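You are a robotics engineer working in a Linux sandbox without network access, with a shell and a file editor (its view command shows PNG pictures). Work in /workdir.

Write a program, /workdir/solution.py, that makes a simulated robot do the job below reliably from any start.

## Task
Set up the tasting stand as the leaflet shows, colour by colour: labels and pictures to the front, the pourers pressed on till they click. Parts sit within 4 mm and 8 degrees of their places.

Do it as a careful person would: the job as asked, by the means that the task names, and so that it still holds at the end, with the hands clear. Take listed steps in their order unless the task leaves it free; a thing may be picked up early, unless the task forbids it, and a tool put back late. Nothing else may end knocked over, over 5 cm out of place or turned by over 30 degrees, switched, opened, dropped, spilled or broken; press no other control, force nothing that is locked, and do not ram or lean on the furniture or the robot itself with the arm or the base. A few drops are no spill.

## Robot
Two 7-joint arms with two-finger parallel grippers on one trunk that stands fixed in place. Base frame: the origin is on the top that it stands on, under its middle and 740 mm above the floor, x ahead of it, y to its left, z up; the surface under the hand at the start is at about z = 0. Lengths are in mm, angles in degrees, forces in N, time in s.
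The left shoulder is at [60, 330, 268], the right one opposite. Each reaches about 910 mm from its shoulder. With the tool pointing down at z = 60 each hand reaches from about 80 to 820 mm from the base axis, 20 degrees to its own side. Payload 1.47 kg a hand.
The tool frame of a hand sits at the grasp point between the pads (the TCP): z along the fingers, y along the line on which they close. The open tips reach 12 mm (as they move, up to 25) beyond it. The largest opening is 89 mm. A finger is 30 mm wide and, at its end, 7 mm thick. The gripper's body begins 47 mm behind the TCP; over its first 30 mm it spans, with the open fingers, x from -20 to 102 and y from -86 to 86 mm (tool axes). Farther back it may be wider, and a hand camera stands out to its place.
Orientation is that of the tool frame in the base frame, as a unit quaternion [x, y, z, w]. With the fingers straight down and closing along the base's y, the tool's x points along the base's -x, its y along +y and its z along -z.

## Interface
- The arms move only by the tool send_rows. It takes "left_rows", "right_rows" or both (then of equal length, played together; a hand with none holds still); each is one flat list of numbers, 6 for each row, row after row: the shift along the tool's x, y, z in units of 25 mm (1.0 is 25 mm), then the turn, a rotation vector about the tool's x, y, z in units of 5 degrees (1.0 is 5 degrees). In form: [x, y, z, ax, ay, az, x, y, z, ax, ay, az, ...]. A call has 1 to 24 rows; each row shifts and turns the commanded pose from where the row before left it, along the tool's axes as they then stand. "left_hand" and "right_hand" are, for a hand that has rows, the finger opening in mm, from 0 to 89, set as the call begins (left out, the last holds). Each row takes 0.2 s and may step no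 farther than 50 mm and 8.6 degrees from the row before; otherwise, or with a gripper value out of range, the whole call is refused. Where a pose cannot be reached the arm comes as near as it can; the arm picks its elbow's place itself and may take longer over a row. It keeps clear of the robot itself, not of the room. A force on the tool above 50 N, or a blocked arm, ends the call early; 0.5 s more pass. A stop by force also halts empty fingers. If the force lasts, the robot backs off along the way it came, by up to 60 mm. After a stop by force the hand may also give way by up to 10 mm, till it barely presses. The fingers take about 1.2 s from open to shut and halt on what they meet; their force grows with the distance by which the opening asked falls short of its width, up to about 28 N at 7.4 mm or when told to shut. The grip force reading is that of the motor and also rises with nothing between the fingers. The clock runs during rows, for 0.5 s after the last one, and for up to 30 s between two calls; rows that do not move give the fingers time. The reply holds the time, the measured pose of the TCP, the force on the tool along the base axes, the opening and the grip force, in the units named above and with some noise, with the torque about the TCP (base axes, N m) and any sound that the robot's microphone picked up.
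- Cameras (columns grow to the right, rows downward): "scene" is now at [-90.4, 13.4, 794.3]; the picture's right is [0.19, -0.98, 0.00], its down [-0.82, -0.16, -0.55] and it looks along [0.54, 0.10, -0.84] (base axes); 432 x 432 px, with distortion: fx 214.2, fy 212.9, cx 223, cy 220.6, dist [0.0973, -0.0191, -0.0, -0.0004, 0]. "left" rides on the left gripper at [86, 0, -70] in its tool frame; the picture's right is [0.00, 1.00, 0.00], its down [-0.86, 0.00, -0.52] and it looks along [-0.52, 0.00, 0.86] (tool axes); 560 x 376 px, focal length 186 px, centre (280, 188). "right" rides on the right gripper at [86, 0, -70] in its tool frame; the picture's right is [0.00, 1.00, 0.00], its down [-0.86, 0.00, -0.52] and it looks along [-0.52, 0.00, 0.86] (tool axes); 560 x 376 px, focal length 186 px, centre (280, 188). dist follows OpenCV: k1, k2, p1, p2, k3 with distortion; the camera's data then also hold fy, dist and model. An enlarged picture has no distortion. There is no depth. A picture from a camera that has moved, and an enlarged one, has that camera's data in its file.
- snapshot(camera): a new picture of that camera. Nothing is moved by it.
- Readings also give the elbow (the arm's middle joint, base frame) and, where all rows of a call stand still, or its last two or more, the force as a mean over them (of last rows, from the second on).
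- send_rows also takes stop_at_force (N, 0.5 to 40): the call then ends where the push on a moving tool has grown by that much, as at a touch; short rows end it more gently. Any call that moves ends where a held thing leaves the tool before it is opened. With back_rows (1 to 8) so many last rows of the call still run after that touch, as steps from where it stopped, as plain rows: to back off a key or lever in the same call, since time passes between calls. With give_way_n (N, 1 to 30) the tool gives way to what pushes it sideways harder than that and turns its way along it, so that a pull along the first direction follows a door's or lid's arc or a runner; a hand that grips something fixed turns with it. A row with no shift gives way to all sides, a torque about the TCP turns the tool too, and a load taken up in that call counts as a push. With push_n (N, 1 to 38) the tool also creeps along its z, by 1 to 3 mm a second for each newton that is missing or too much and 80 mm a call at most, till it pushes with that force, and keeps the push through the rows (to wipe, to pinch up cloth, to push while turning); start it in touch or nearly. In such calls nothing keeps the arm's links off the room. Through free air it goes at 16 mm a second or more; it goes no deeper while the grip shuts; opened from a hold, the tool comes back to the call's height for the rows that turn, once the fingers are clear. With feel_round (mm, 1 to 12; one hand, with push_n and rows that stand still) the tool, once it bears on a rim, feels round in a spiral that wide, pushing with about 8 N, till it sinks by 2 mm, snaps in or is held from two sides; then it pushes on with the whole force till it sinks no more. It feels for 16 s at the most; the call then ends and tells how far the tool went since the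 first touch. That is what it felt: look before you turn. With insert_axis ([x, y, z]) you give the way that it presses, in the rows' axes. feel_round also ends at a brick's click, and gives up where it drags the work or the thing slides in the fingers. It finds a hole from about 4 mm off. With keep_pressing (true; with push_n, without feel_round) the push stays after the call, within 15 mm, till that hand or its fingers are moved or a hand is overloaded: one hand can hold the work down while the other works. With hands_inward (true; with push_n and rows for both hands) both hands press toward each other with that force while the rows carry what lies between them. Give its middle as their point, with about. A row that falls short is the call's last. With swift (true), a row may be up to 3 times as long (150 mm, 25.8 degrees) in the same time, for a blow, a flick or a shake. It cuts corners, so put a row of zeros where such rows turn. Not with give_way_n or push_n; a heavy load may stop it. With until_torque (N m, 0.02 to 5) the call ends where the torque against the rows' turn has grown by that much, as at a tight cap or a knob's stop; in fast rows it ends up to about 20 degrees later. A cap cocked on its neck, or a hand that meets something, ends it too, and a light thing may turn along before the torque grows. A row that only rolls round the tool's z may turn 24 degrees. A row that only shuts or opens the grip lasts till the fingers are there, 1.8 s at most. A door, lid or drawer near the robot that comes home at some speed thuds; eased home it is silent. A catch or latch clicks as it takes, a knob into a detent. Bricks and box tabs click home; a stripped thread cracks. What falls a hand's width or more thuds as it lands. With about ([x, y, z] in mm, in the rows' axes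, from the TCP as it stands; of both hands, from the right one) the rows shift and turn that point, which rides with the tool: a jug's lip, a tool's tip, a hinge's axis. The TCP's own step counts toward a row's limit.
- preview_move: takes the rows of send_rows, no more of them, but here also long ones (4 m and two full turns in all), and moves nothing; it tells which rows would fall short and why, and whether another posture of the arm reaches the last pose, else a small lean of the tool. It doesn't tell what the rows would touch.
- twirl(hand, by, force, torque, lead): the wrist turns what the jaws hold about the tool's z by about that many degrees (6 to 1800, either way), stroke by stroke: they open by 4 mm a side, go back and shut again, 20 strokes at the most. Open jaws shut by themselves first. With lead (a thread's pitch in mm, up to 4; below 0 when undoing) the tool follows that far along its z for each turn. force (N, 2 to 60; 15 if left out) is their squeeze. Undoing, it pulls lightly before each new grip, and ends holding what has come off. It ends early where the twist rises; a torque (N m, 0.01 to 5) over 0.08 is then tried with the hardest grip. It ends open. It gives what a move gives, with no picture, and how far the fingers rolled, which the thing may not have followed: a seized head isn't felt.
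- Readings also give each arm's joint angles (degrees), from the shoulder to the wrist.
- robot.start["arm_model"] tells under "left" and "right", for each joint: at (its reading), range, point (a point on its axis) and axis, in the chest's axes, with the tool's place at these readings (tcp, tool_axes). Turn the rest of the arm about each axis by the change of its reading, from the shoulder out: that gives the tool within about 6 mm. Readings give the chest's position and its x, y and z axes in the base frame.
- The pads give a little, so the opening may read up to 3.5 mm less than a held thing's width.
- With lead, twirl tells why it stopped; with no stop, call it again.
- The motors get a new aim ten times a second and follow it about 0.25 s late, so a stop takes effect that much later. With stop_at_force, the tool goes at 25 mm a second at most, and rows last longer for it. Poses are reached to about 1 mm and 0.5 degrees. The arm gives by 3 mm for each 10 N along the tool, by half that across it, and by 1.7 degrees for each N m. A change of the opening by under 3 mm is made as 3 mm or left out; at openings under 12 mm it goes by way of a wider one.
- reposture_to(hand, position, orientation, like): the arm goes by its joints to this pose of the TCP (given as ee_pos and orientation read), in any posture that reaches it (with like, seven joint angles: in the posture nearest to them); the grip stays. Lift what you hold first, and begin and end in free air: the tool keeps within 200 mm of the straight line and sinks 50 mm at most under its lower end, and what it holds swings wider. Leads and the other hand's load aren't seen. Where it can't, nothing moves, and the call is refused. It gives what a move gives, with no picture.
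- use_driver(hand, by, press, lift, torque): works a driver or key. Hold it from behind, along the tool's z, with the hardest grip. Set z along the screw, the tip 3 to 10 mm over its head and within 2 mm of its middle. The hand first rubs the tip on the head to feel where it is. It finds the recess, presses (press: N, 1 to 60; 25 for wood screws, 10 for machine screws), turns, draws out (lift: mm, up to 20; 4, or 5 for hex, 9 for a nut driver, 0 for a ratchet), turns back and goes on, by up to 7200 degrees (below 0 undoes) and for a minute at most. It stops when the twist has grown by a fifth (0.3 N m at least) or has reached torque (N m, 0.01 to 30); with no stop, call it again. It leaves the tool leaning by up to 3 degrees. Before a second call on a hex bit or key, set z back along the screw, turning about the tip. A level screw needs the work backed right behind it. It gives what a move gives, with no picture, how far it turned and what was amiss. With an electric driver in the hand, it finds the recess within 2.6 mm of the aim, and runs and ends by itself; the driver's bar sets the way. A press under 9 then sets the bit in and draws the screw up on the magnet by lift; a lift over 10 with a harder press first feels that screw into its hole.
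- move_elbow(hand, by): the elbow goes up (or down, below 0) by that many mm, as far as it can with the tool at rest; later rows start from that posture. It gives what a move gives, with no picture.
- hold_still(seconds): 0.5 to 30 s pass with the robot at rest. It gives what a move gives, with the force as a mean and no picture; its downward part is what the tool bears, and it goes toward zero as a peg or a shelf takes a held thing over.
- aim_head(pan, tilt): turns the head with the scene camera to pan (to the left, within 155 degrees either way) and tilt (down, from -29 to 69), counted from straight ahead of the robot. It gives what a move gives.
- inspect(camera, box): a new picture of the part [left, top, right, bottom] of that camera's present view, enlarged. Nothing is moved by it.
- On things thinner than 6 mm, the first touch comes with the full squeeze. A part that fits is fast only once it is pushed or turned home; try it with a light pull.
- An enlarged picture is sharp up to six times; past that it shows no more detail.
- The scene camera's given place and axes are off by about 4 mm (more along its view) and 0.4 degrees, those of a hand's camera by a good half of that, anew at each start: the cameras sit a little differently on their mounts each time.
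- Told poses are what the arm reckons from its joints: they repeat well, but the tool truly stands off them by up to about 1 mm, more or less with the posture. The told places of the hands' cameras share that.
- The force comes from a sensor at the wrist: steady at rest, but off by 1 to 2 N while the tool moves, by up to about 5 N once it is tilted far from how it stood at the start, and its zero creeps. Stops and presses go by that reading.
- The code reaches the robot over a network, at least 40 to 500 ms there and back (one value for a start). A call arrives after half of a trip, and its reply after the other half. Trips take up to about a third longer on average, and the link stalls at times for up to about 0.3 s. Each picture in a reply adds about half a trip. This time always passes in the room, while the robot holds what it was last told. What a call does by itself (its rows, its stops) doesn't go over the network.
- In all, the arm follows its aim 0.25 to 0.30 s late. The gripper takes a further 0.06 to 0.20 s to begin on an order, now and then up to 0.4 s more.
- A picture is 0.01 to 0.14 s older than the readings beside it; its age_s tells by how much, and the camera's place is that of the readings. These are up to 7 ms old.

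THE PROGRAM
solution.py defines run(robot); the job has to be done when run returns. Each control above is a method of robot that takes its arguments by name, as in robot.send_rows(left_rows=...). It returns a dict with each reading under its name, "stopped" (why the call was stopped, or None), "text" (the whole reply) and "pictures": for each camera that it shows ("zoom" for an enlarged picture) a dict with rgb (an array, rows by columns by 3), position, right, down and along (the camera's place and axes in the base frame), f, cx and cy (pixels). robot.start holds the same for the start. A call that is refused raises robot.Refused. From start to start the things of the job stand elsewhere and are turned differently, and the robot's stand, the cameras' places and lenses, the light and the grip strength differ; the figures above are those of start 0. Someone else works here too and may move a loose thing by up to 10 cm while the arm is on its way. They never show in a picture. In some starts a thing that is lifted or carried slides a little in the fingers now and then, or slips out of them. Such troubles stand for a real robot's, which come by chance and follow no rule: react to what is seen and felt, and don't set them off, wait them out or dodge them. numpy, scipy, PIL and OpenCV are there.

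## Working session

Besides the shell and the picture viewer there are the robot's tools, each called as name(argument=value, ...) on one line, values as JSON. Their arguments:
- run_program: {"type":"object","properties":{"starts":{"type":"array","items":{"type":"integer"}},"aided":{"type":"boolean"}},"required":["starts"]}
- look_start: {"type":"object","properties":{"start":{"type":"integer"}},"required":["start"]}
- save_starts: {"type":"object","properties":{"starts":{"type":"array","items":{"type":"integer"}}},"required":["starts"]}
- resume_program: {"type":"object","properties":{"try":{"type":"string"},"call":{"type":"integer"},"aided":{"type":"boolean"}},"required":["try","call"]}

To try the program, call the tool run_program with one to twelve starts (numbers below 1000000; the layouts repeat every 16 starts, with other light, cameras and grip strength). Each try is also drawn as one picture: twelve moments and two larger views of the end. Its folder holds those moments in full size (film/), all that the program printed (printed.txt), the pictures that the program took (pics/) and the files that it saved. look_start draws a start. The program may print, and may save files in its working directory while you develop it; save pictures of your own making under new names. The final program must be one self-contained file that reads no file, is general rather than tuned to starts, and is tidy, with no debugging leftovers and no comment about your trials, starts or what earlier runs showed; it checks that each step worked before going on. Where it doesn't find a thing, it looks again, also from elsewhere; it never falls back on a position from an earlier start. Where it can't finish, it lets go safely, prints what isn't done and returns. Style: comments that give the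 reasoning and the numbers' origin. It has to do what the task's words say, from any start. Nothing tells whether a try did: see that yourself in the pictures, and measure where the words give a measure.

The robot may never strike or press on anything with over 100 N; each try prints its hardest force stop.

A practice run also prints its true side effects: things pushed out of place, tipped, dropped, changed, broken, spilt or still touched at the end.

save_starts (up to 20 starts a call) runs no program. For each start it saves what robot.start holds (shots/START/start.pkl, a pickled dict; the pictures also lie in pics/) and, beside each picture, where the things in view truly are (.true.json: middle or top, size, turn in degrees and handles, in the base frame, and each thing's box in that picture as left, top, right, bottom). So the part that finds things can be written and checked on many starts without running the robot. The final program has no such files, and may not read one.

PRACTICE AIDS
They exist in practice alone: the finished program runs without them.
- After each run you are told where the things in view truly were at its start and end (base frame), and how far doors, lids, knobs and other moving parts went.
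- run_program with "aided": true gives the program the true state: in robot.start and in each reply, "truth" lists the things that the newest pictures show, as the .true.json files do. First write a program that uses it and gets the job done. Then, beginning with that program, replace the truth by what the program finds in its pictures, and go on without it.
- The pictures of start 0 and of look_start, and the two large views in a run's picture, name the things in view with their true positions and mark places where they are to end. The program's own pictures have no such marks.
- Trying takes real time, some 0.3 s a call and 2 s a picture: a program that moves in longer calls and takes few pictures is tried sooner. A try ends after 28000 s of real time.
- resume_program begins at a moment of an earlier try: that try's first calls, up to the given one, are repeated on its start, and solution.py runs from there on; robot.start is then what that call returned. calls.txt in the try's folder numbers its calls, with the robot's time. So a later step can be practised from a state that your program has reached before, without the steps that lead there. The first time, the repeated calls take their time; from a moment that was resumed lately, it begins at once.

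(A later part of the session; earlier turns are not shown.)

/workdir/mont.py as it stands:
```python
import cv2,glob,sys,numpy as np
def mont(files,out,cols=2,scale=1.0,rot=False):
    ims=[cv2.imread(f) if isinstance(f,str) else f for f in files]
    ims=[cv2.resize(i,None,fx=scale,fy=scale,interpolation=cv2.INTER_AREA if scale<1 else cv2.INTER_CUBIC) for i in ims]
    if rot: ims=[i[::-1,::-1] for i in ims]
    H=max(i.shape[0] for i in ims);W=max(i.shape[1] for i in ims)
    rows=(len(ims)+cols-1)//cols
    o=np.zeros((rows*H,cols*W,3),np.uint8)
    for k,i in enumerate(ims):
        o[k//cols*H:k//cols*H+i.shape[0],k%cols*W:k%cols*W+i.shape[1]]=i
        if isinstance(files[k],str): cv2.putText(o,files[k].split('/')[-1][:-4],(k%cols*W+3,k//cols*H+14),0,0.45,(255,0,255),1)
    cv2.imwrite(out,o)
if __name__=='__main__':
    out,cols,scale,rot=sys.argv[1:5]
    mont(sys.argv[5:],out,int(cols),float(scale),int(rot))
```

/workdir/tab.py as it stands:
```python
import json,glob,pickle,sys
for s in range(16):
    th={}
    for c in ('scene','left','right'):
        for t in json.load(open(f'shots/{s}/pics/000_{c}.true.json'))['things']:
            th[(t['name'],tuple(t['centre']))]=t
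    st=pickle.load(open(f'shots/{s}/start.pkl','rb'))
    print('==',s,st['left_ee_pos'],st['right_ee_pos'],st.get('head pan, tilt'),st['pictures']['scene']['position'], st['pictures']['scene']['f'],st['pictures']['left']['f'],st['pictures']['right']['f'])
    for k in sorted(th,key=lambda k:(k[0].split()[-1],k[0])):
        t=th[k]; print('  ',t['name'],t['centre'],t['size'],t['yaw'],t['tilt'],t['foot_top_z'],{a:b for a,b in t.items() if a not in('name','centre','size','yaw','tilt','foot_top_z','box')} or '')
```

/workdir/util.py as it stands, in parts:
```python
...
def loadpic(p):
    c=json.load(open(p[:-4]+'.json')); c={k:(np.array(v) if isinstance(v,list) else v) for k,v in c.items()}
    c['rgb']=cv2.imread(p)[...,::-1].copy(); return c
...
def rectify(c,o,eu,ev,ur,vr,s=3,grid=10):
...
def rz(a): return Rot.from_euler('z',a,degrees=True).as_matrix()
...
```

View /workdir/v/a.png

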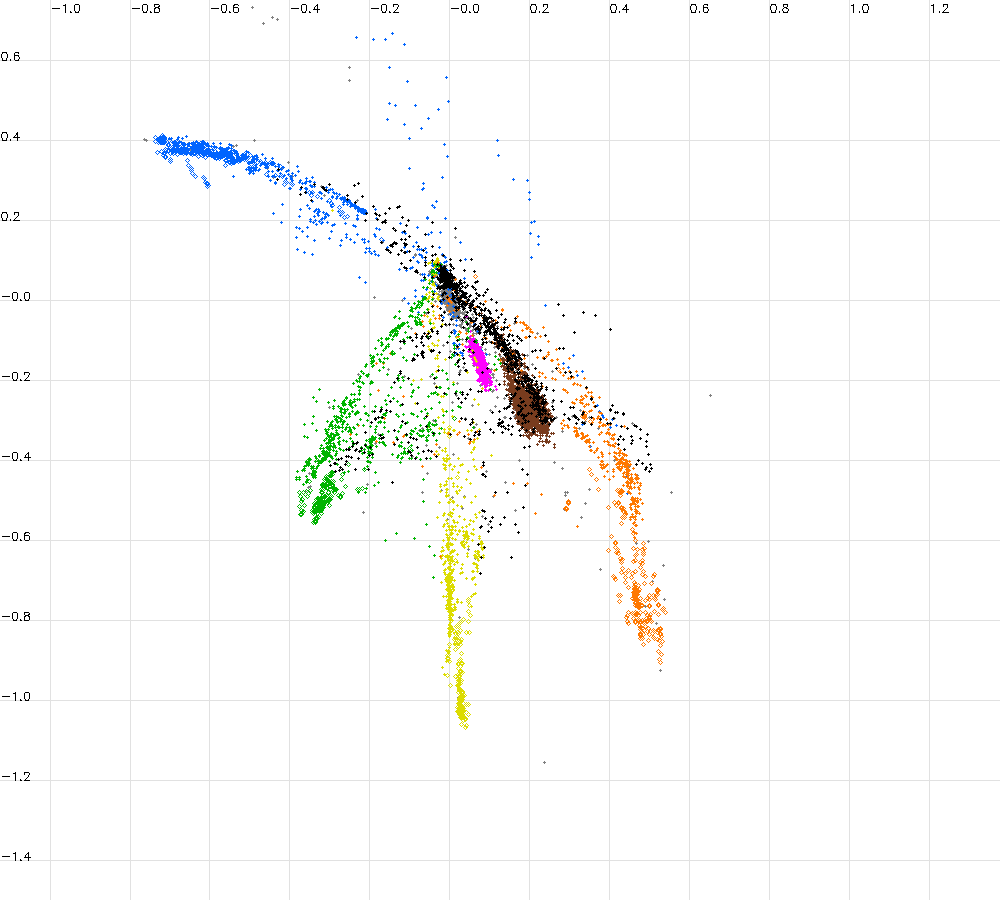

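```bash
cd /workdir; cat > t.py <<'E'
from util import *
from mont import mont
import glob
out=[]
for s,k,o,yaw in ((7,0,[556,113,0],-85),(7,5,[556,113,0],-85),(4,5,[628,79,0],-83),(2,25,[556,47,0],-54)):
    f=[x for x in sorted(glob.glob(f'runs/007_start{s}/pics/*.png')) if '000_' not in x]
    R=rz(yaw); a=np.radians(28); up=R@[0,np.sin(a),np.cos(a)]
    out.append(rectify(loadpic(f[k]),np.array(o)+R@[0,-96.5,0],R[:,0],-up,(-250,250),(-330,30),s=1.5,grid=50))
mont(out,'v/a.png',2)
E
python3 t.py
```

```text
(no output)
```

View /workdir/v/a.png

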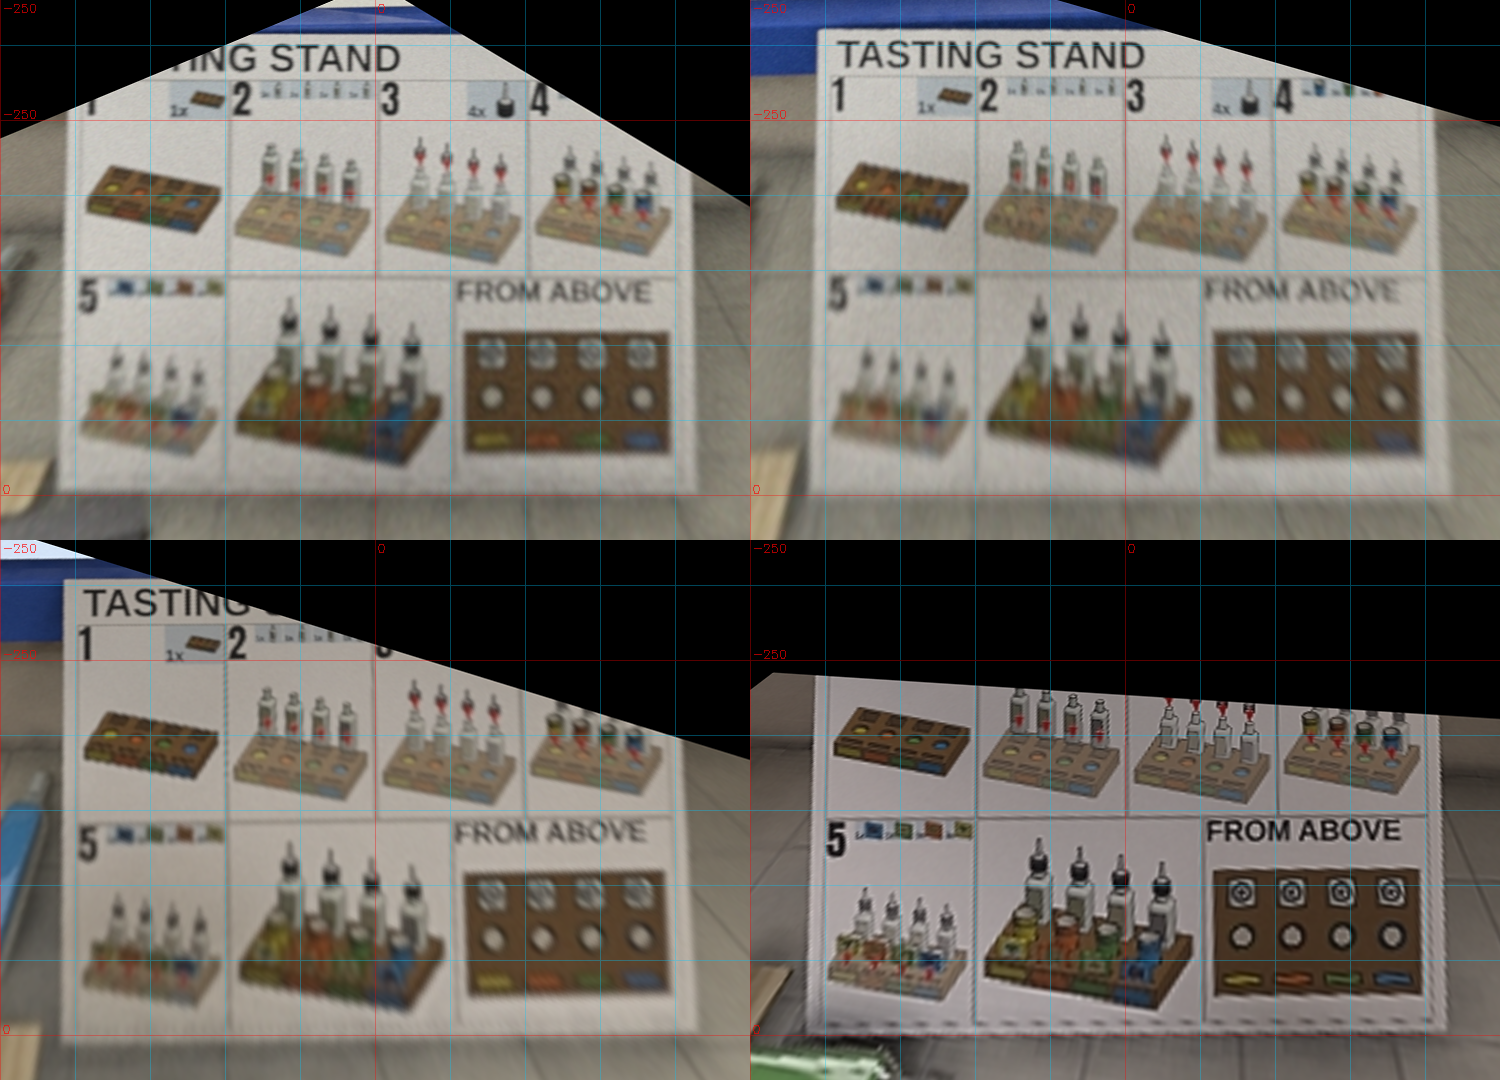

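```bash
cd /workdir && ls && cat lib0.py && cat util.py && cat kin.py && cat mk.sh && cat mont.py && ls runs
```

```text
e1.py
kin.py
lib0.py
mk.sh
mont.py
pics
runs
shots
solution.py
start0
t.py
tab.py
util.py
v
import numpy as np, cv2, pickle
from scipy.spatial.transform import Rotation as Rot
class R0:
    def __init__(s, robot):
        s.r=robot; s.last=robot.start
        s.cmd={h:(np.array(robot.start[h+'_ee_pos'],float),Rot.from_quat(robot.start[h+'_orientation']).as_matrix()) for h in('left','right')}
    def rows(s,h,p,R,step=45,ang=8):
        p0,R0=s.cmd[h]
        rv=Rot.from_matrix(R0.T@R).as_rotvec()
        n=int(max(1,np.ceil(np.linalg.norm(p-p0)/step),np.ceil(np.degrees(np.linalg.norm(rv))/ang)))
        out=[];Rc=R0
        for i in range(n):
            out.append(list(Rc.T@(p-p0)/n/25)+list(np.degrees(rv)/n/5)); Rc=Rc@Rot.from_rotvec(rv/n).as_matrix()
        return out
    def move(s,h,p,R,grip=None,step=45,**k):
        p=np.array(p,float)
        rows=s.rows(h,p,R,step)
        for i in range(0,len(rows),24):
            a={h+'_rows':[float(x) for r in rows[i:i+24] for x in r]}
            if grip is not None:a[h+'_hand']=grip
            s.last=s.r.send_rows(**a,**k)
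        s.cmd[h]=(p,R)
        if s.last['stopped']: s.sync(h)
        return s.last
    def sync(s,h):
        s.cmd[h]=(np.array(s.last[h+'_ee_pos'],float),Rot.from_quat(s.last[h+'_orientation']).as_matrix())
DOWN=np.array([[-1,0,0],[0,1,0],[0,0,-1.]])
def down(yaw=0,pitch=0):
    return Rot.from_euler('z',yaw,degrees=True).as_matrix()@Rot.from_euler('y',-pitch,degrees=True).as_matrix()@DOWN
CAMP=np.array([86,0,-70.]); _a=np.array([-0.5162,0,0.8565]); CAMR=np.array([[0,1,0],[-_a[2],0,_a[0]],_a]).T
def look_pose(eye,target,upish):
    a=np.array(target,float)-eye; a/=np.linalg.norm(a)
    d=np.array(upish,float); d=d-a*(d@a); d/=np.linalg.norm(d)
    C=np.array([np.cross(d,a),d,a]).T
    R=C@CAMR.T
    return np.array(eye)-R@CAMP,R
import json,cv2,numpy as np
from scipy.spatial.transform import Rotation as Rot
def loadpic(p):
    c=json.load(open(p[:-4]+'.json')); c={k:(np.array(v) if isinstance(v,list) else v) for k,v in c.items()}
    c['rgb']=cv2.imread(p)[...,::-1].copy(); return c
def proj(c,P):
    d=np.asarray(P,float)-c['position']; z=d@c['along']
    return np.stack([c['cx']+c['f']*(d@c['right'])/z,c['cy']+c['f']*(d@c['down'])/z],-1)
def rectify(c,o,eu,ev,ur,vr,s=3,grid=10):
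    u=np.arange(ur[0],ur[1],1/s);v=np.arange(vr[0],vr[1],1/s)
    U,V=np.meshgrid(u,v); P=np.array(o)+U[...,None]*eu+V[...,None]*ev
    q=(np.nan_to_num(projd(c,P),nan=-9)-0.5).astype(np.float32); im=cv2.remap(c['rgb'][...,::-1].copy(),q[...,0],q[...,1],cv2.INTER_CUBIC)
    if grid:
      ov=im.copy()
      for a in range(int(np.ceil(ur[0]/grid))*grid,ur[1],grid):
        x=int((a-ur[0])*s); cv2.line(ov,(x,0),(x,9999),(0,0,255) if a%(5*grid)==0 else (255,200,0),1)
        if a%(5*grid)==0: cv2.putText(im,str(a),(x+2,12),0,0.4,(0,0,255))
      for a in range(int(np.ceil(vr[0]/grid))*grid,vr[1],grid):
        x=int((a-vr[0])*s); cv2.line(ov,(0,x),(9999,x),(0,0,255) if a%(5*grid)==0 else (255,200,0),1)
        if a%(5*grid)==0: cv2.putText(im,str(a),(2,x-2),0,0.4,(0,0,255))
      im=cv2.addWeighted(im,0.65,ov,0.35,0)
    return im
def projd(c,P):
    d=np.asarray(P,float)-c['position']; z=d@c['along']
    x=(d@c['right'])/z; y=(d@c['down'])/z; r2=x*x+y*y
    k=c.get('dist',[0,0,0,0,0]); s=1+k[0]*r2+k[1]*r2*r2
    u=np.stack([c['cx']+c['f']*x*s,c['cy']+c.get('fy',c['f'])*y*s],-1); u[(z<20)|(r2>3.5)]=np.nan
    return u
def rz(a): return Rot.from_euler('z',a,degrees=True).as_matrix()
def wire(im,c,lo,hi,o,R,col,s=1):
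    import itertools
    V=np.array(list(itertools.product(*zip(lo,hi))),float)
    for i in range(8):
        for j in range(i):
            if bin(i^j).count('1')==1:
                P=(V[i]+np.linspace(0,1,60)[:,None]*(V[j]-V[i]))@R.T+o
                u=projd(c,P)*s
                for a,b in zip(u[:-1],u[1:]):
                    if np.isfinite(a).all() and np.isfinite(b).all(): cv2.line(im,tuple(np.int32(a)),tuple(np.int32(b)),col,1,cv2.LINE_AA)
class Chain:
    def __init__(s,start,h):
        m=start['arm_model'][h]
        s.at=np.radians(m['at']); s.lim=np.radians(m['range'])
        s.pt=np.array(m['point'])+start['chest position']
        s.ax=np.array(m['axis']); s.ax/=np.linalg.norm(s.ax,axis=1)[:,None]
        s.tcp=np.array(m['tcp'])+start['chest position']
        s.R0=Rot.from_matrix(np.array(m['tool_axes']).T).as_matrix()
        s.K=np.array([np.cross(np.eye(3),a) for a in s.ax]); s.K2=s.K@s.K
    def fk(s,q):
        q=np.atleast_2d(q)-s.at; n=len(q)
        R=np.tile(np.eye(3),(n,1,1)); t=np.zeros((n,3)); P=np.empty((n,7,3)); A=np.empty((n,7,3))
        for j in range(7):
            P[:,j]=R@s.pt[j]+t; A[:,j]=R@s.ax[j]
            R=R@(np.eye(3)+np.sin(q[:,j,None,None])*s.K[j]+(1-np.cos(q[:,j,None,None]))*s.K2[j])
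            t=P[:,j]-R@s.pt[j]
        return R@s.tcp+t,R@s.R0,P,A
    def ik(s,p,R,q,it=60,pull=0.1):
        q=np.array(np.atleast_2d(q),float)
        for i in range(it):
            pc,Rc,P,A=s.fk(q)
            e=np.hstack([(p-pc)/300,Rot.from_matrix(R@Rc.transpose(0,2,1)).as_rotvec()])
            J=np.concatenate([np.cross(A,pc[:,None]-P)/300,A],2).transpose(0,2,1)
            n=np.zeros_like(q); 
            if i<it-10: n[:,2]=-pull*q[:,2]
            e=e/np.maximum(1,np.linalg.norm(e,axis=1,keepdims=True)/0.5)
            y=np.linalg.solve(J@J.transpose(0,2,1)+1e-3*np.eye(6),(e-(J@n[...,None])[...,0])[...,None])
            q=np.clip(q+n+(J.transpose(0,2,1)@y)[...,0],s.lim[:,0]+.05,s.lim[:,1]-.05)
        return q,np.linalg.norm(e,axis=1)
#!/bin/bash
cat "$@" > solution.py
import cv2,glob,sys,numpy as np
def mont(files,out,cols=2,scale=1.0,rot=False):
    ims=[cv2.imread(f) if isinstance(f,str) else f for f in files]
    ims=[cv2.resize(i,None,fx=scale,fy=scale,interpolation=cv2.INTER_AREA if scale<1 else cv2.INTER_CUBIC) for i in ims]
    if rot: ims=[i[::-1,::-1] for i in ims]
    H=max(i.shape[0] for i in ims);W=max(i.shape[1] for i in ims)
    rows=(len(ims)+cols-1)//cols
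    o=np.zeros((rows*H,cols*W,3),np.uint8)
    for k,i in enumerate(ims):
        o[k//cols*H:k//cols*H+i.shape[0],k%cols*W:k%cols*W+i.shape[1]]=i
        if isinstance(files[k],str): cv2.putText(o,files[k].split('/')[-1][:-4],(k%cols*W+3,k//cols*H+14),0,0.45,(255,0,255),1)
    cv2.imwrite(out,o)
if __name__=='__main__':
    out,cols,scale,rot=sys.argv[1:5]
    mont(sys.argv[5:],out,int(cols),float(scale),int(rot))
002_start1
003_start0
004_start0
005_start0
006_start0
007_start0
007_start1
007_start2
007_start3
007_start4
007_start5
007_start6
007_start7
008_start2
009_start0
010_start12
```

```bash
cd /workdir && python3 tab.py | head -150
```

```text
== 0 [386.8, 59.7, 313.4] [380.0, -264.1, 314.4] [10.9, 56.9] [-90.4  13.4 794.3] 214.2 186.0 186.0
   blue sample bottle [653.0, 346.0, 18.0] [36.0, 36.0, 126.0] -5.0 90 [0.0, 36.0] 
   green sample bottle [429.0, 333.0, 72.0] [36.0, 36.0, 126.0] -125.0 0 [9.0, 135.0] 
   orange sample bottle [556.0, 580.0, 18.0] [36.0, 36.0, 126.0] 99.0 90 [0.0, 36.0] 
   yellow sample bottle [661.0, 396.0, 18.0] [36.0, 36.0, 126.0] -10.0 90 [0.0, 36.0] 
   blue liqueur cup [325.0, 435.0, 34.0] [40.0, 39.0, 50.0] 76.0 0 [9.0, 59.0] 
   green liqueur cup [422.0, 398.0, 34.0] [40.0, 39.0, 50.0] 176.0 0 [9.0, 59.0] 
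   orange liqueur cup [357.0, 333.0, 34.0] [40.0, 39.0, 50.0] 146.0 0 [9.0, 59.0] 
   yellow liqueur cup [513.0, 414.0, 34.0] [40.0, 39.0, 50.0] -30.0 0 [9.0, 59.0] 
   black pourer [424.0, -138.0, 36.0] [28.0, 28.0, 54.0] -88.0 0 [9.0, 63.0] 
   black pourer [427.0, -228.0, 36.0] [28.0, 28.0, 54.0] -88.0 0 [9.0, 63.0] 
   black pourer [354.0, -141.0, 36.0] [28.0, 28.0, 54.0] -88.0 0 [9.0, 63.0] 
   tasting stand [419.0, 130.0, 19.0] [290.0, 170.0, 38.0] -84.0 0 [0.0, 38.0] 
   blue picture tile [287.0, -234.0, 30.0] [48.0, 9.0, 42.0] -88.0 0 [9.0, 51.0] 
   green picture tile [214.0, -147.0, 30.0] [48.0, 9.0, 42.0] -88.0 0 [9.0, 51.0] 
   orange picture tile [284.0, -144.0, 30.0] [48.0, 9.0, 42.0] -88.0 0 [9.0, 51.0] 
   yellow picture tile [218.0, -237.0, 30.0] [48.0, 9.0, 42.0] -88.0 0 [9.0, 51.0] 
== 1 [459.7, -54.3, 229.4] [350.7, -512.6, 339.3] [-0.6, 62.0] [-9.520e+01 -7.000e-01  7.881e+02] 173.5 186.0 186.0
   blue sample bottle [410.0, 235.0, 72.0] [36.0, 36.0, 126.0] -177.0 0 [9.0, 135.0] 
   green sample bottle [354.0, 164.0, 72.0] [36.0, 36.0, 126.0] -126.0 0 [9.0, 135.0] 
   orange sample bottle [383.0, 416.0, 18.0] [36.0, 36.0, 126.0] 102.0 90 [0.0, 36.0] 
   yellow sample bottle [327.0, 279.0, 72.0] [36.0, 36.0, 126.0] -77.0 0 [9.0, 135.0] 
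   blue liqueur cup [169.0, 245.0, 34.0] [40.0, 39.0, 50.0] -167.0 0 [9.0, 59.0] 
   green liqueur cup [259.0, 263.0, 34.0] [40.0, 39.0, 50.0] -77.0 0 [9.0, 59.0] 
   orange liqueur cup [219.0, 117.0, 34.0] [40.0, 39.0, 50.0] -98.0 0 [9.0, 59.0] 
   yellow liqueur cup [253.0, 199.0, 34.0] [40.0, 39.0, 50.0] 174.0 0 [9.0, 59.0] 
   black pourer [469.0, -296.0, 36.0] [28.0, 28.0, 54.0] -69.0 0 [9.0, 63.0] 
   black pourer [500.0, -380.0, 36.0] [28.0, 28.0, 54.0] -69.0 0 [9.0, 63.0] 
   black pourer [403.0, -321.0, 36.0] [28.0, 28.0, 54.0] -69.0 0 [9.0, 63.0] 
   tasting stand [323.0, -92.0, 19.0] [290.0, 170.0, 38.0] -63.0 0 [0.0, 38.0] 
   blue picture tile [369.0, -430.0, 30.0] [48.0, 9.0, 42.0] -69.0 0 [9.0, 51.0] 
   green picture tile [272.0, -370.0, 30.0] [48.0, 9.0, 42.0] -69.0 0 [9.0, 51.0] 
   orange picture tile [338.0, -346.0, 30.0] [48.0, 9.0, 42.0] -69.0 0 [9.0, 51.0] 
   yellow picture tile [304.0, -455.0, 30.0] [48.0, 9.0, 42.0] -69.0 0 [9.0, 51.0] 
== 2 [387.3, -58.4, 338.7] [665.1, -329.7, 215.8] None [-3390.5  1684.8  1593. ] 325.1 186.0 186.0
   pourer board [460.0, -355.0, 10.0] [180.0, 290.0, 19.0] -60.0 0 [0.0, 19.0] 
   blue sample bottle [310.0, 213.0, 72.0] [36.0, 36.0, 126.0] 44.0 0 [9.0, 135.0] 
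   green sample bottle [352.0, 112.0, 18.0] [36.0, 36.0, 126.0] -55.0 90 [0.0, 36.0] 
   orange sample bottle [280.0, 334.0, 72.0] [36.0, 36.0, 126.0] 54.0 0 [9.0, 135.0] 
   yellow sample bottle [241.0, 191.0, 72.0] [36.0, 36.0, 126.0] -55.0 0 [9.0, 135.0] 
   orange liqueur cup [114.0, 129.0, 34.0] [40.0, 39.0, 50.0] -15.0 0 [9.0, 59.0] 
   leaflet [556.0, 47.0, 133.0] [420.0, 193.0, 265.0] -54.0 0 [0.0, 265.0] 
   black pourer [524.0, -266.0, 36.0] [28.0, 28.0, 54.0] -60.0 0 [9.0, 63.0] 
   black pourer [569.0, -344.0, 36.0] [28.0, 28.0, 54.0] -60.0 0 [9.0, 63.0] 
   black pourer [438.0, -343.0, 20.0] [28.0, 28.0, 54.0] -145.0 107 [-5.0, 44.0] 
   black pourer [508.0, -379.0, 36.0] [28.0, 28.0, 54.0] -60.0 0 [9.0, 63.0] 
   tasting stand [287.0, -112.0, 19.0] [290.0, 170.0, 38.0] -122.0 0 [0.0, 38.0] 
   blue picture tile [448.0, -414.0, 30.0] [48.0, 9.0, 42.0] -60.0 0 [9.0, 51.0] 
   green picture tile [342.0, -371.0, 30.0] [48.0, 9.0, 42.0] -60.0 0 [9.0, 51.0] 
   orange picture tile [403.0, -336.0, 30.0] [48.0, 9.0, 42.0] -60.0 0 [9.0, 51.0] 
   yellow picture tile [387.0, -449.0, 30.0] [48.0, 9.0, 42.0] -60.0 0 [9.0, 51.0] 
== 3 [461.9, -23.9, 274.7] [370.1, -479.3, 297.9] [11.4, 58.0] [-91.7  13.8 792.9] 169.0 186.0 186.0
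   blue sample bottle [665.0, 271.0, 18.0] [36.0, 36.0, 126.0] 169.0 90 [0.0, 36.0] 
   green sample bottle [468.0, 304.0, 72.0] [36.0, 36.0, 126.0] -91.0 0 [9.0, 135.0] 
   orange sample bottle [563.0, 417.0, 72.0] [36.0, 36.0, 126.0] 33.0 0 [9.0, 135.0] 
   yellow sample bottle [356.0, 526.0, 18.0] [36.0, 36.0, 126.0] 175.0 90 [0.0, 36.0] 
   blue liqueur cup [342.0, 263.0, 34.0] [40.0, 39.0, 50.0] 11.0 0 [9.0, 59.0] 
   green liqueur cup [396.0, 431.0, 34.0] [40.0, 39.0, 50.0] -88.0 0 [9.0, 59.0] 
   orange liqueur cup [241.0, 337.0, 18.0] [40.0, 39.0, 50.0] 85.0 85 [-12.0, 48.0] 
   yellow liqueur cup [362.0, 361.0, 34.0] [40.0, 39.0, 50.0] -147.0 0 [9.0, 59.0] 
   black pourer [444.0, -248.0, 36.0] [28.0, 28.0, 54.0] -108.0 0 [9.0, 63.0] 
   black pourer [415.0, -333.0, 36.0] [28.0, 28.0, 54.0] -108.0 0 [9.0, 63.0] 
   black pourer [398.0, -238.0, 23.0] [28.0, 28.0, 54.0] 45.0 90 [9.0, 37.0] 
   tasting stand [336.0, 45.0, 19.0] [290.0, 170.0, 38.0] -78.0 0 [0.0, 38.0] 
   blue picture tile [283.0, -289.0, 30.0] [48.0, 9.0, 42.0] -108.0 0 [9.0, 51.0] 
   green picture tile [245.0, -181.0, 30.0] [48.0, 9.0, 42.0] -108.0 0 [9.0, 51.0] 
   orange picture tile [311.0, -203.0, 30.0] [48.0, 9.0, 42.0] -108.0 0 [9.0, 51.0] 
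   yellow picture tile [216.0, -267.0, 30.0] [48.0, 9.0, 42.0] -108.0 0 [9.0, 51.0] 
== 4 [389.6, -38.4, 332.4] [665.6, -329.2, 215.9] None [-2199.   3079.9  1156.1] 228.5 186.0 186.0
   blue sample bottle [589.0, 346.0, 18.0] [36.0, 36.0, 126.0] 1.0 90 [0.0, 36.0] 
   green sample bottle [456.0, 195.0, 18.0] [36.0, 36.0, 126.0] 107.0 90 [0.0, 36.0] 
   orange sample bottle [317.0, 391.0, 72.0] [36.0, 36.0, 126.0] 143.0 0 [9.0, 135.0] 
   yellow sample bottle [351.0, 329.0, 72.0] [36.0, 36.0, 126.0] -131.0 0 [9.0, 135.0] 
   orange liqueur cup [249.0, 269.0, 34.0] [40.0, 39.0, 50.0] 93.0 0 [9.0, 59.0] 
   yellow liqueur cup [443.0, 405.0, 34.0] [40.0, 39.0, 50.0] -56.0 0 [9.0, 59.0] 
   leaflet [628.0, 79.0, 133.0] [420.0, 193.0, 265.0] -83.0 0 [0.0, 265.0] 
   black pourer [436.0, -181.0, 23.0] [28.0, 28.0, 54.0] 93.0 90 [9.0, 37.0] 
   black pourer [462.0, -261.0, 36.0] [28.0, 28.0, 54.0] -86.0 0 [9.0, 63.0] 
   black pourer [385.0, -176.0, 36.0] [28.0, 28.0, 54.0] -86.0 0 [9.0, 63.0] 
   black pourer [392.0, -266.0, 36.0] [28.0, 28.0, 54.0] -86.0 0 [9.0, 63.0] 
   tasting stand [318.0, 23.0, 19.0] [290.0, 170.0, 38.0] -10.0 0 [0.0, 38.0] 
   blue picture tile [322.0, -271.0, 30.0] [48.0, 9.0, 42.0] -86.0 0 [9.0, 51.0] 
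   green picture tile [246.0, -186.0, 30.0] [48.0, 9.0, 42.0] -86.0 0 [9.0, 51.0] 
   orange picture tile [316.0, -181.0, 30.0] [48.0, 9.0, 42.0] -86.0 0 [9.0, 51.0] 
   yellow picture tile [252.0, -276.0, 30.0] [48.0, 9.0, 42.0] -86.0 0 [9.0, 51.0] 
== 5 [462.0, -20.1, 356.4] [421.0, -437.6, 286.6] None [-2024.2  3768.3  1038.2] 369.7 186.0 186.0
   pourer board [328.0, -242.0, 10.0] [180.0, 290.0, 19.0] -96.0 0 [0.0, 19.0] 
   blue sample bottle [483.0, 201.0, 18.0] [36.0, 36.0, 126.0] 95.0 90 [0.0, 36.0] 
   green sample bottle [533.0, 368.0, 72.0] [36.0, 36.0, 126.0] -170.0 0 [9.0, 135.0] 
   orange sample bottle [351.0, 244.0, 46.0] [36.0, 36.0, 126.0] 6.0 63 [-3.0, 95.0] 
   yellow sample bottle [637.0, 452.0, 18.0] [36.0, 36.0, 126.0] -4.0 90 [0.0, 36.0] 
   blue liqueur cup [219.0, 451.0, 18.0] [40.0, 39.0, 50.0] -38.0 85 [-5.0, 41.0] 
   green liqueur cup [367.0, 450.0, 34.0] [40.0, 39.0, 50.0] 29.0 0 [9.0, 59.0] 
   yellow liqueur cup [376.0, 359.0, 34.0] [40.0, 39.0, 50.0] 52.0 0 [9.0, 59.0] 
   leaflet [618.0, 51.0, 133.0] [420.0, 193.0, 265.0] -93.0 0 [0.0, 265.0] 
   black pourer [432.0, -207.0, 36.0] [28.0, 28.0, 54.0] -96.0 0 [9.0, 63.0] 
   black pourer [423.0, -297.0, 36.0] [28.0, 28.0, 54.0] -96.0 0 [9.0, 63.0] 
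   black pourer [349.0, -220.0, 23.0] [28.0, 28.0, 54.0] -48.0 90 [9.0, 37.0] 
   black pourer [353.0, -290.0, 36.0] [28.0, 28.0, 54.0] -96.0 0 [9.0, 63.0] 
   tasting stand [315.0, 91.0, 19.0] [290.0, 170.0, 38.0] 34.0 0 [0.0, 38.0] 
   blue picture tile [283.0, -283.0, 30.0] [48.0, 9.0, 42.0] -96.0 0 [9.0, 51.0] 
   orange picture tile [292.0, -194.0, 30.0] [48.0, 9.0, 42.0] -96.0 0 [9.0, 51.0] 
== 6 [462.2, -19.2, 304.1] [440.6, -371.8, 291.2] [18.2, 61.2] [-97.5  20.5 789. ] 183.1 186.0 186.0
   blue sample bottle [522.0, 411.0, 18.0] [36.0, 36.0, 126.0] -85.0 90 [0.0, 36.0] 
   green sample bottle [336.0, 364.0, 72.0] [36.0, 36.0, 126.0] -86.0 0 [9.0, 135.0] 
   orange sample bottle [373.0, 616.0, 18.0] [36.0, 36.0, 126.0] -77.0 90 [0.0, 36.0] 
   yellow sample bottle [319.0, 469.0, 72.0] [36.0, 36.0, 126.0] -85.0 0 [9.0, 135.0] 
   green liqueur cup [372.0, 470.0, 34.0] [40.0, 39.0, 50.0] -174.0 0 [9.0, 59.0] 
   orange liqueur cup [203.0, 357.0, 34.0] [40.0, 39.0, 50.0] -3.0 0 [9.0, 59.0] 
   yellow liqueur cup [265.0, 332.0, 34.0] [40.0, 39.0, 50.0] -158.0 0 [9.0, 59.0] 
   black pourer [364.0, -170.0, 23.0] [28.0, 28.0, 54.0] 135.0 90 [9.0, 37.0] 
   black pourer [375.0, -243.0, 36.0] [28.0, 28.0, 54.0] -94.0 0 [9.0, 63.0] 
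   black pourer [294.0, -163.0, 23.0] [28.0, 28.0, 54.0] -43.0 90 [9.0, 37.0] 
   black pourer [305.0, -238.0, 36.0] [28.0, 28.0, 54.0] -94.0 0 [9.0, 63.0] 
   tasting stand [261.0, 117.0, 19.0] [290.0, 170.0, 38.0] -65.0 0 [0.0, 38.0] 
   blue picture tile [235.0, -232.0, 30.0] [48.0, 9.0, 42.0] -94.0 0 [9.0, 51.0] 
   green picture tile [172.0, -138.0, 30.0] [48.0, 9.0, 42.0] -94.0 0 [9.0, 51.0] 
   orange picture tile [241.0, -143.0, 30.0] [48.0, 9.0, 42.0] -94.0 0 [9.0, 51.0] 
   yellow picture tile [165.0, -227.0, 30.0] [48.0, 9.0, 42.0] -94.0 0 [9.0, 51.0] 
== 7 [462.5, -24.4, 311.5] [396.6, -371.9, 331.2] [18.3, 60.1] [-96.2  21.1 790.4] 199.8 186.0 186.0
   pourer board [308.0, -191.0, 10.0] [180.0, 290.0, 19.0] -85.0 0 [0.0, 19.0] 
   blue sample bottle [298.0, 426.0, 72.0] [36.0, 36.0, 126.0] -16.0 0 [9.0, 135.0] 
   green sample bottle [352.0, 481.0, 72.0] [36.0, 36.0, 126.0] -105.0 0 [9.0, 135.0] 
   orange sample bottle [527.0, 468.0, 18.0] [36.0, 36.0, 126.0] -87.0 90 [0.0, 36.0] 
   yellow sample bottle [364.0, 421.0, 72.0] [36.0, 36.0, 126.0] 17.0 0 [9.0, 135.0] 
   yellow liqueur cup [266.0, 350.0, 34.0] [40.0, 39.0, 50.0] -83.0 0 [9.0, 59.0] 
   leaflet [556.0, 113.0, 133.0] [420.0, 193.0, 265.0] -85.0 0 [0.0, 265.0] 
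   black pourer [404.0, -138.0, 36.0] [28.0, 28.0, 54.0] -85.0 0 [9.0, 63.0] 
   black pourer [412.0, -228.0, 36.0] [28.0, 28.0, 54.0] -85.0 0 [9.0, 63.0] 
   black pourer [335.0, -144.0, 36.0] [28.0, 28.0, 54.0] -85.0 0 [9.0, 63.0] 
   black pourer [342.0, -234.0, 36.0] [28.0, 28.0, 54.0] -85.0 0 [9.0, 63.0] 
   tasting stand [245.0, 99.0, 19.0] [290.0, 170.0, 38.0] 4.0 0 [0.0, 38.0] 
   blue picture tile [272.0, -239.0, 30.0] [48.0, 9.0, 42.0] -85.0 0 [9.0, 51.0] 
   green picture tile [195.0, -155.0, 30.0] [48.0, 9.0, 42.0] -85.0 0 [9.0, 51.0] 
   orange picture tile [265.0, -150.0, 30.0] [48.0, 9.0, 42.0] -85.0 0 [9.0, 51.0] 
   yellow picture tile [202.0, -245.0, 30.0] [48.0, 9.0, 42.0] -85.0 0 [9.0, 51.0] 
== 8 [460.2, 53.3, 252.8] [368.6, -386.6, 324.2] [16.0, 59.7] [-95.   18.6 790.8] 152.0 186.0 186.0
   blue sample bottle [352.0, 463.0, 72.0] [36.0, 36.0, 126.0] -55.0 0 [9.0, 135.0] 
   green sample bottle [373.0, 358.0, 72.0] [36.0, 36.0, 126.0] -78.0 0 [9.0, 135.0] 
   yellow sample bottle [443.0, 476.0, 72.0] [36.0, 36.0, 126.0] -17.0 0 [9.0, 135.0] 
   blue liqueur cup [217.0, 390.0, 34.0] [40.0, 39.0, 50.0] -26.0 0 [9.0, 59.0] 
   green liqueur cup [293.0, 463.0, 34.0] [40.0, 39.0, 50.0] -170.0 0 [9.0, 59.0] 
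   orange liqueur cup [248.0, 305.0, 34.0] [40.0, 39.0, 50.0] -93.0 0 [9.0, 59.0] 
   yellow liqueur cup [307.0, 371.0, 34.0] [40.0, 39.0, 50.0] 139.0 0 [9.0, 59.0] 
   black pourer [482.0, -116.0, 36.0] [28.0, 28.0, 54.0] -76.0 0 [9.0, 63.0] 
   black pourer [504.0, -203.0, 36.0] [28.0, 28.0, 54.0] -76.0 0 [9.0, 63.0] 
   black pourer [414.0, -133.0, 36.0] [28.0, 28.0, 54.0] -76.0 0 [9.0, 63.0] 
   black pourer [437.0, -221.0, 36.0] [28.0, 28.0, 54.0] -76.0 0 [9.0, 63.0] 
   tasting stand [325.0, 54.0, 19.0] [290.0, 170.0, 38.0] -11.0 0 [0.0, 38.0] 
   blue picture tile [369.0, -238.0, 30.0] [48.0, 9.0, 42.0] -76.0 0 [9.0, 51.0] 
```

View /workdir/start0/pics/000_scene.png

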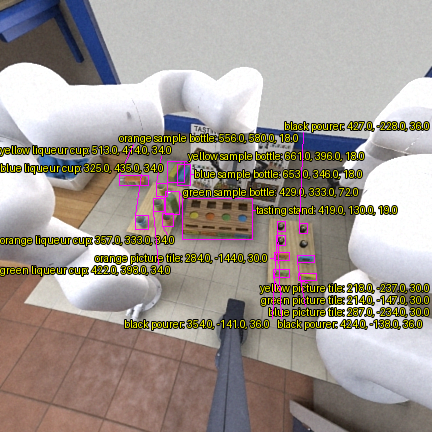

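```bash
cd /workdir && ls runs/007_start0/pics | head -70 | tr '\n' ' '; echo; ls runs/004_start0/pics | grep png | tr '\n' ' '; echo; ls v | tr '\n' ' '; ls runs/007_start0; cat e1.py
```

```text
000_left.json 000_left.png 000_right.json 000_right.png 000_scene.json 000_scene.png 006_left.json 006_left.png 007_zoom.json 007_zoom.png 008_zoom.json 008_zoom.png 009_zoom.json 009_zoom.png 010_zoom.json 010_zoom.png 013_left.json 013_left.png 014_zoom.json 014_zoom.png 015_zoom.json 015_zoom.png 016_zoom.json 016_zoom.png 017_zoom.json 017_zoom.png 019_left.json 019_left.png 020_zoom.json 020_zoom.png 021_zoom.json 021_zoom.png 022_zoom.json 022_zoom.png 023_zoom.json 023_zoom.png 025_left.json 025_left.png 026_zoom.json 026_zoom.png 027_zoom.json 027_zoom.png 028_zoom.json 028_zoom.png 029_zoom.json 029_zoom.png 032_right.json 032_right.png 033_zoom.json 033_zoom.png 034_zoom.json 034_zoom.png 035_zoom.json 035_zoom.png 036_zoom.json 036_zoom.png 038_right.json 038_right.png 039_zoom.json 039_zoom.png 040_zoom.json 040_zoom.png 041_zoom.json 041_zoom.png 042_zoom.json 042_zoom.png 
000_left.png 000_right.png 000_scene.png 002_zoom.png 003_zoom.png 004_zoom.png 005_zoom.png 007_left.png 008_zoom.png 011_left.png 012_zoom.png 013_zoom.png 014_zoom.png 016_right.png 017_zoom.png 018_zoom.png 019_zoom.png 021_right.png 022_zoom.png 023_zoom.png 024_zoom.png 028_right.png 029_zoom.png 030_zoom.png 
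a.png b.png sc0.png sc1.png sc2.png sc3.png calls.txt
film
film.png
pics
printed.txt
solution.py
truth.json
def run(robot):
    r=R0(robot)
    r.move('left',[380,100,400],down(0,0))
    def goq(h,q):
        ch=Chain(robot.start,h); p,R,_,_=ch.fk(np.radians(q))
        o=robot.reposture_to(hand=h,position=list(p[0]),orientation=list(Rot.from_matrix(R[0]).as_quat()),like=list(map(float,q)))
        print(h,o['stopped'],o[h+'_joint angles'])
    c=robot.start['pictures']['scene']
    def z(P):
        d=np.array(P)-c['position']; z=d@c['along']
        u=c['cx']+c['f']*d@c['right']/z; v=c['cy']+c['f']*d@c['down']/z
        robot.inspect(camera='scene',box=[int(u-46),int(v-46),int(u+46),int(v+46)])
    goq('left',[56.4,0,0,90,0,90,-90]); z([60,330,370])
    goq('left',[10,0,0,90,0,90,-90])
    goq('left',[-33.6,0,0,90,0,90,-90]); z([260,460,370])
    goq('left',[-33.6,0,0,90,0,90,0]); 
    goq('left',[-33.6,0,0,90,60,90,0]); z([260,460,370])
```

```bash
cd /workdir && python3 mont.py v/m.png 3 1 0 $(ls runs/007_start0/pics/*.png | grep -v zoom | grep -v 000_ | head -6)
```

```text
(no output)
```

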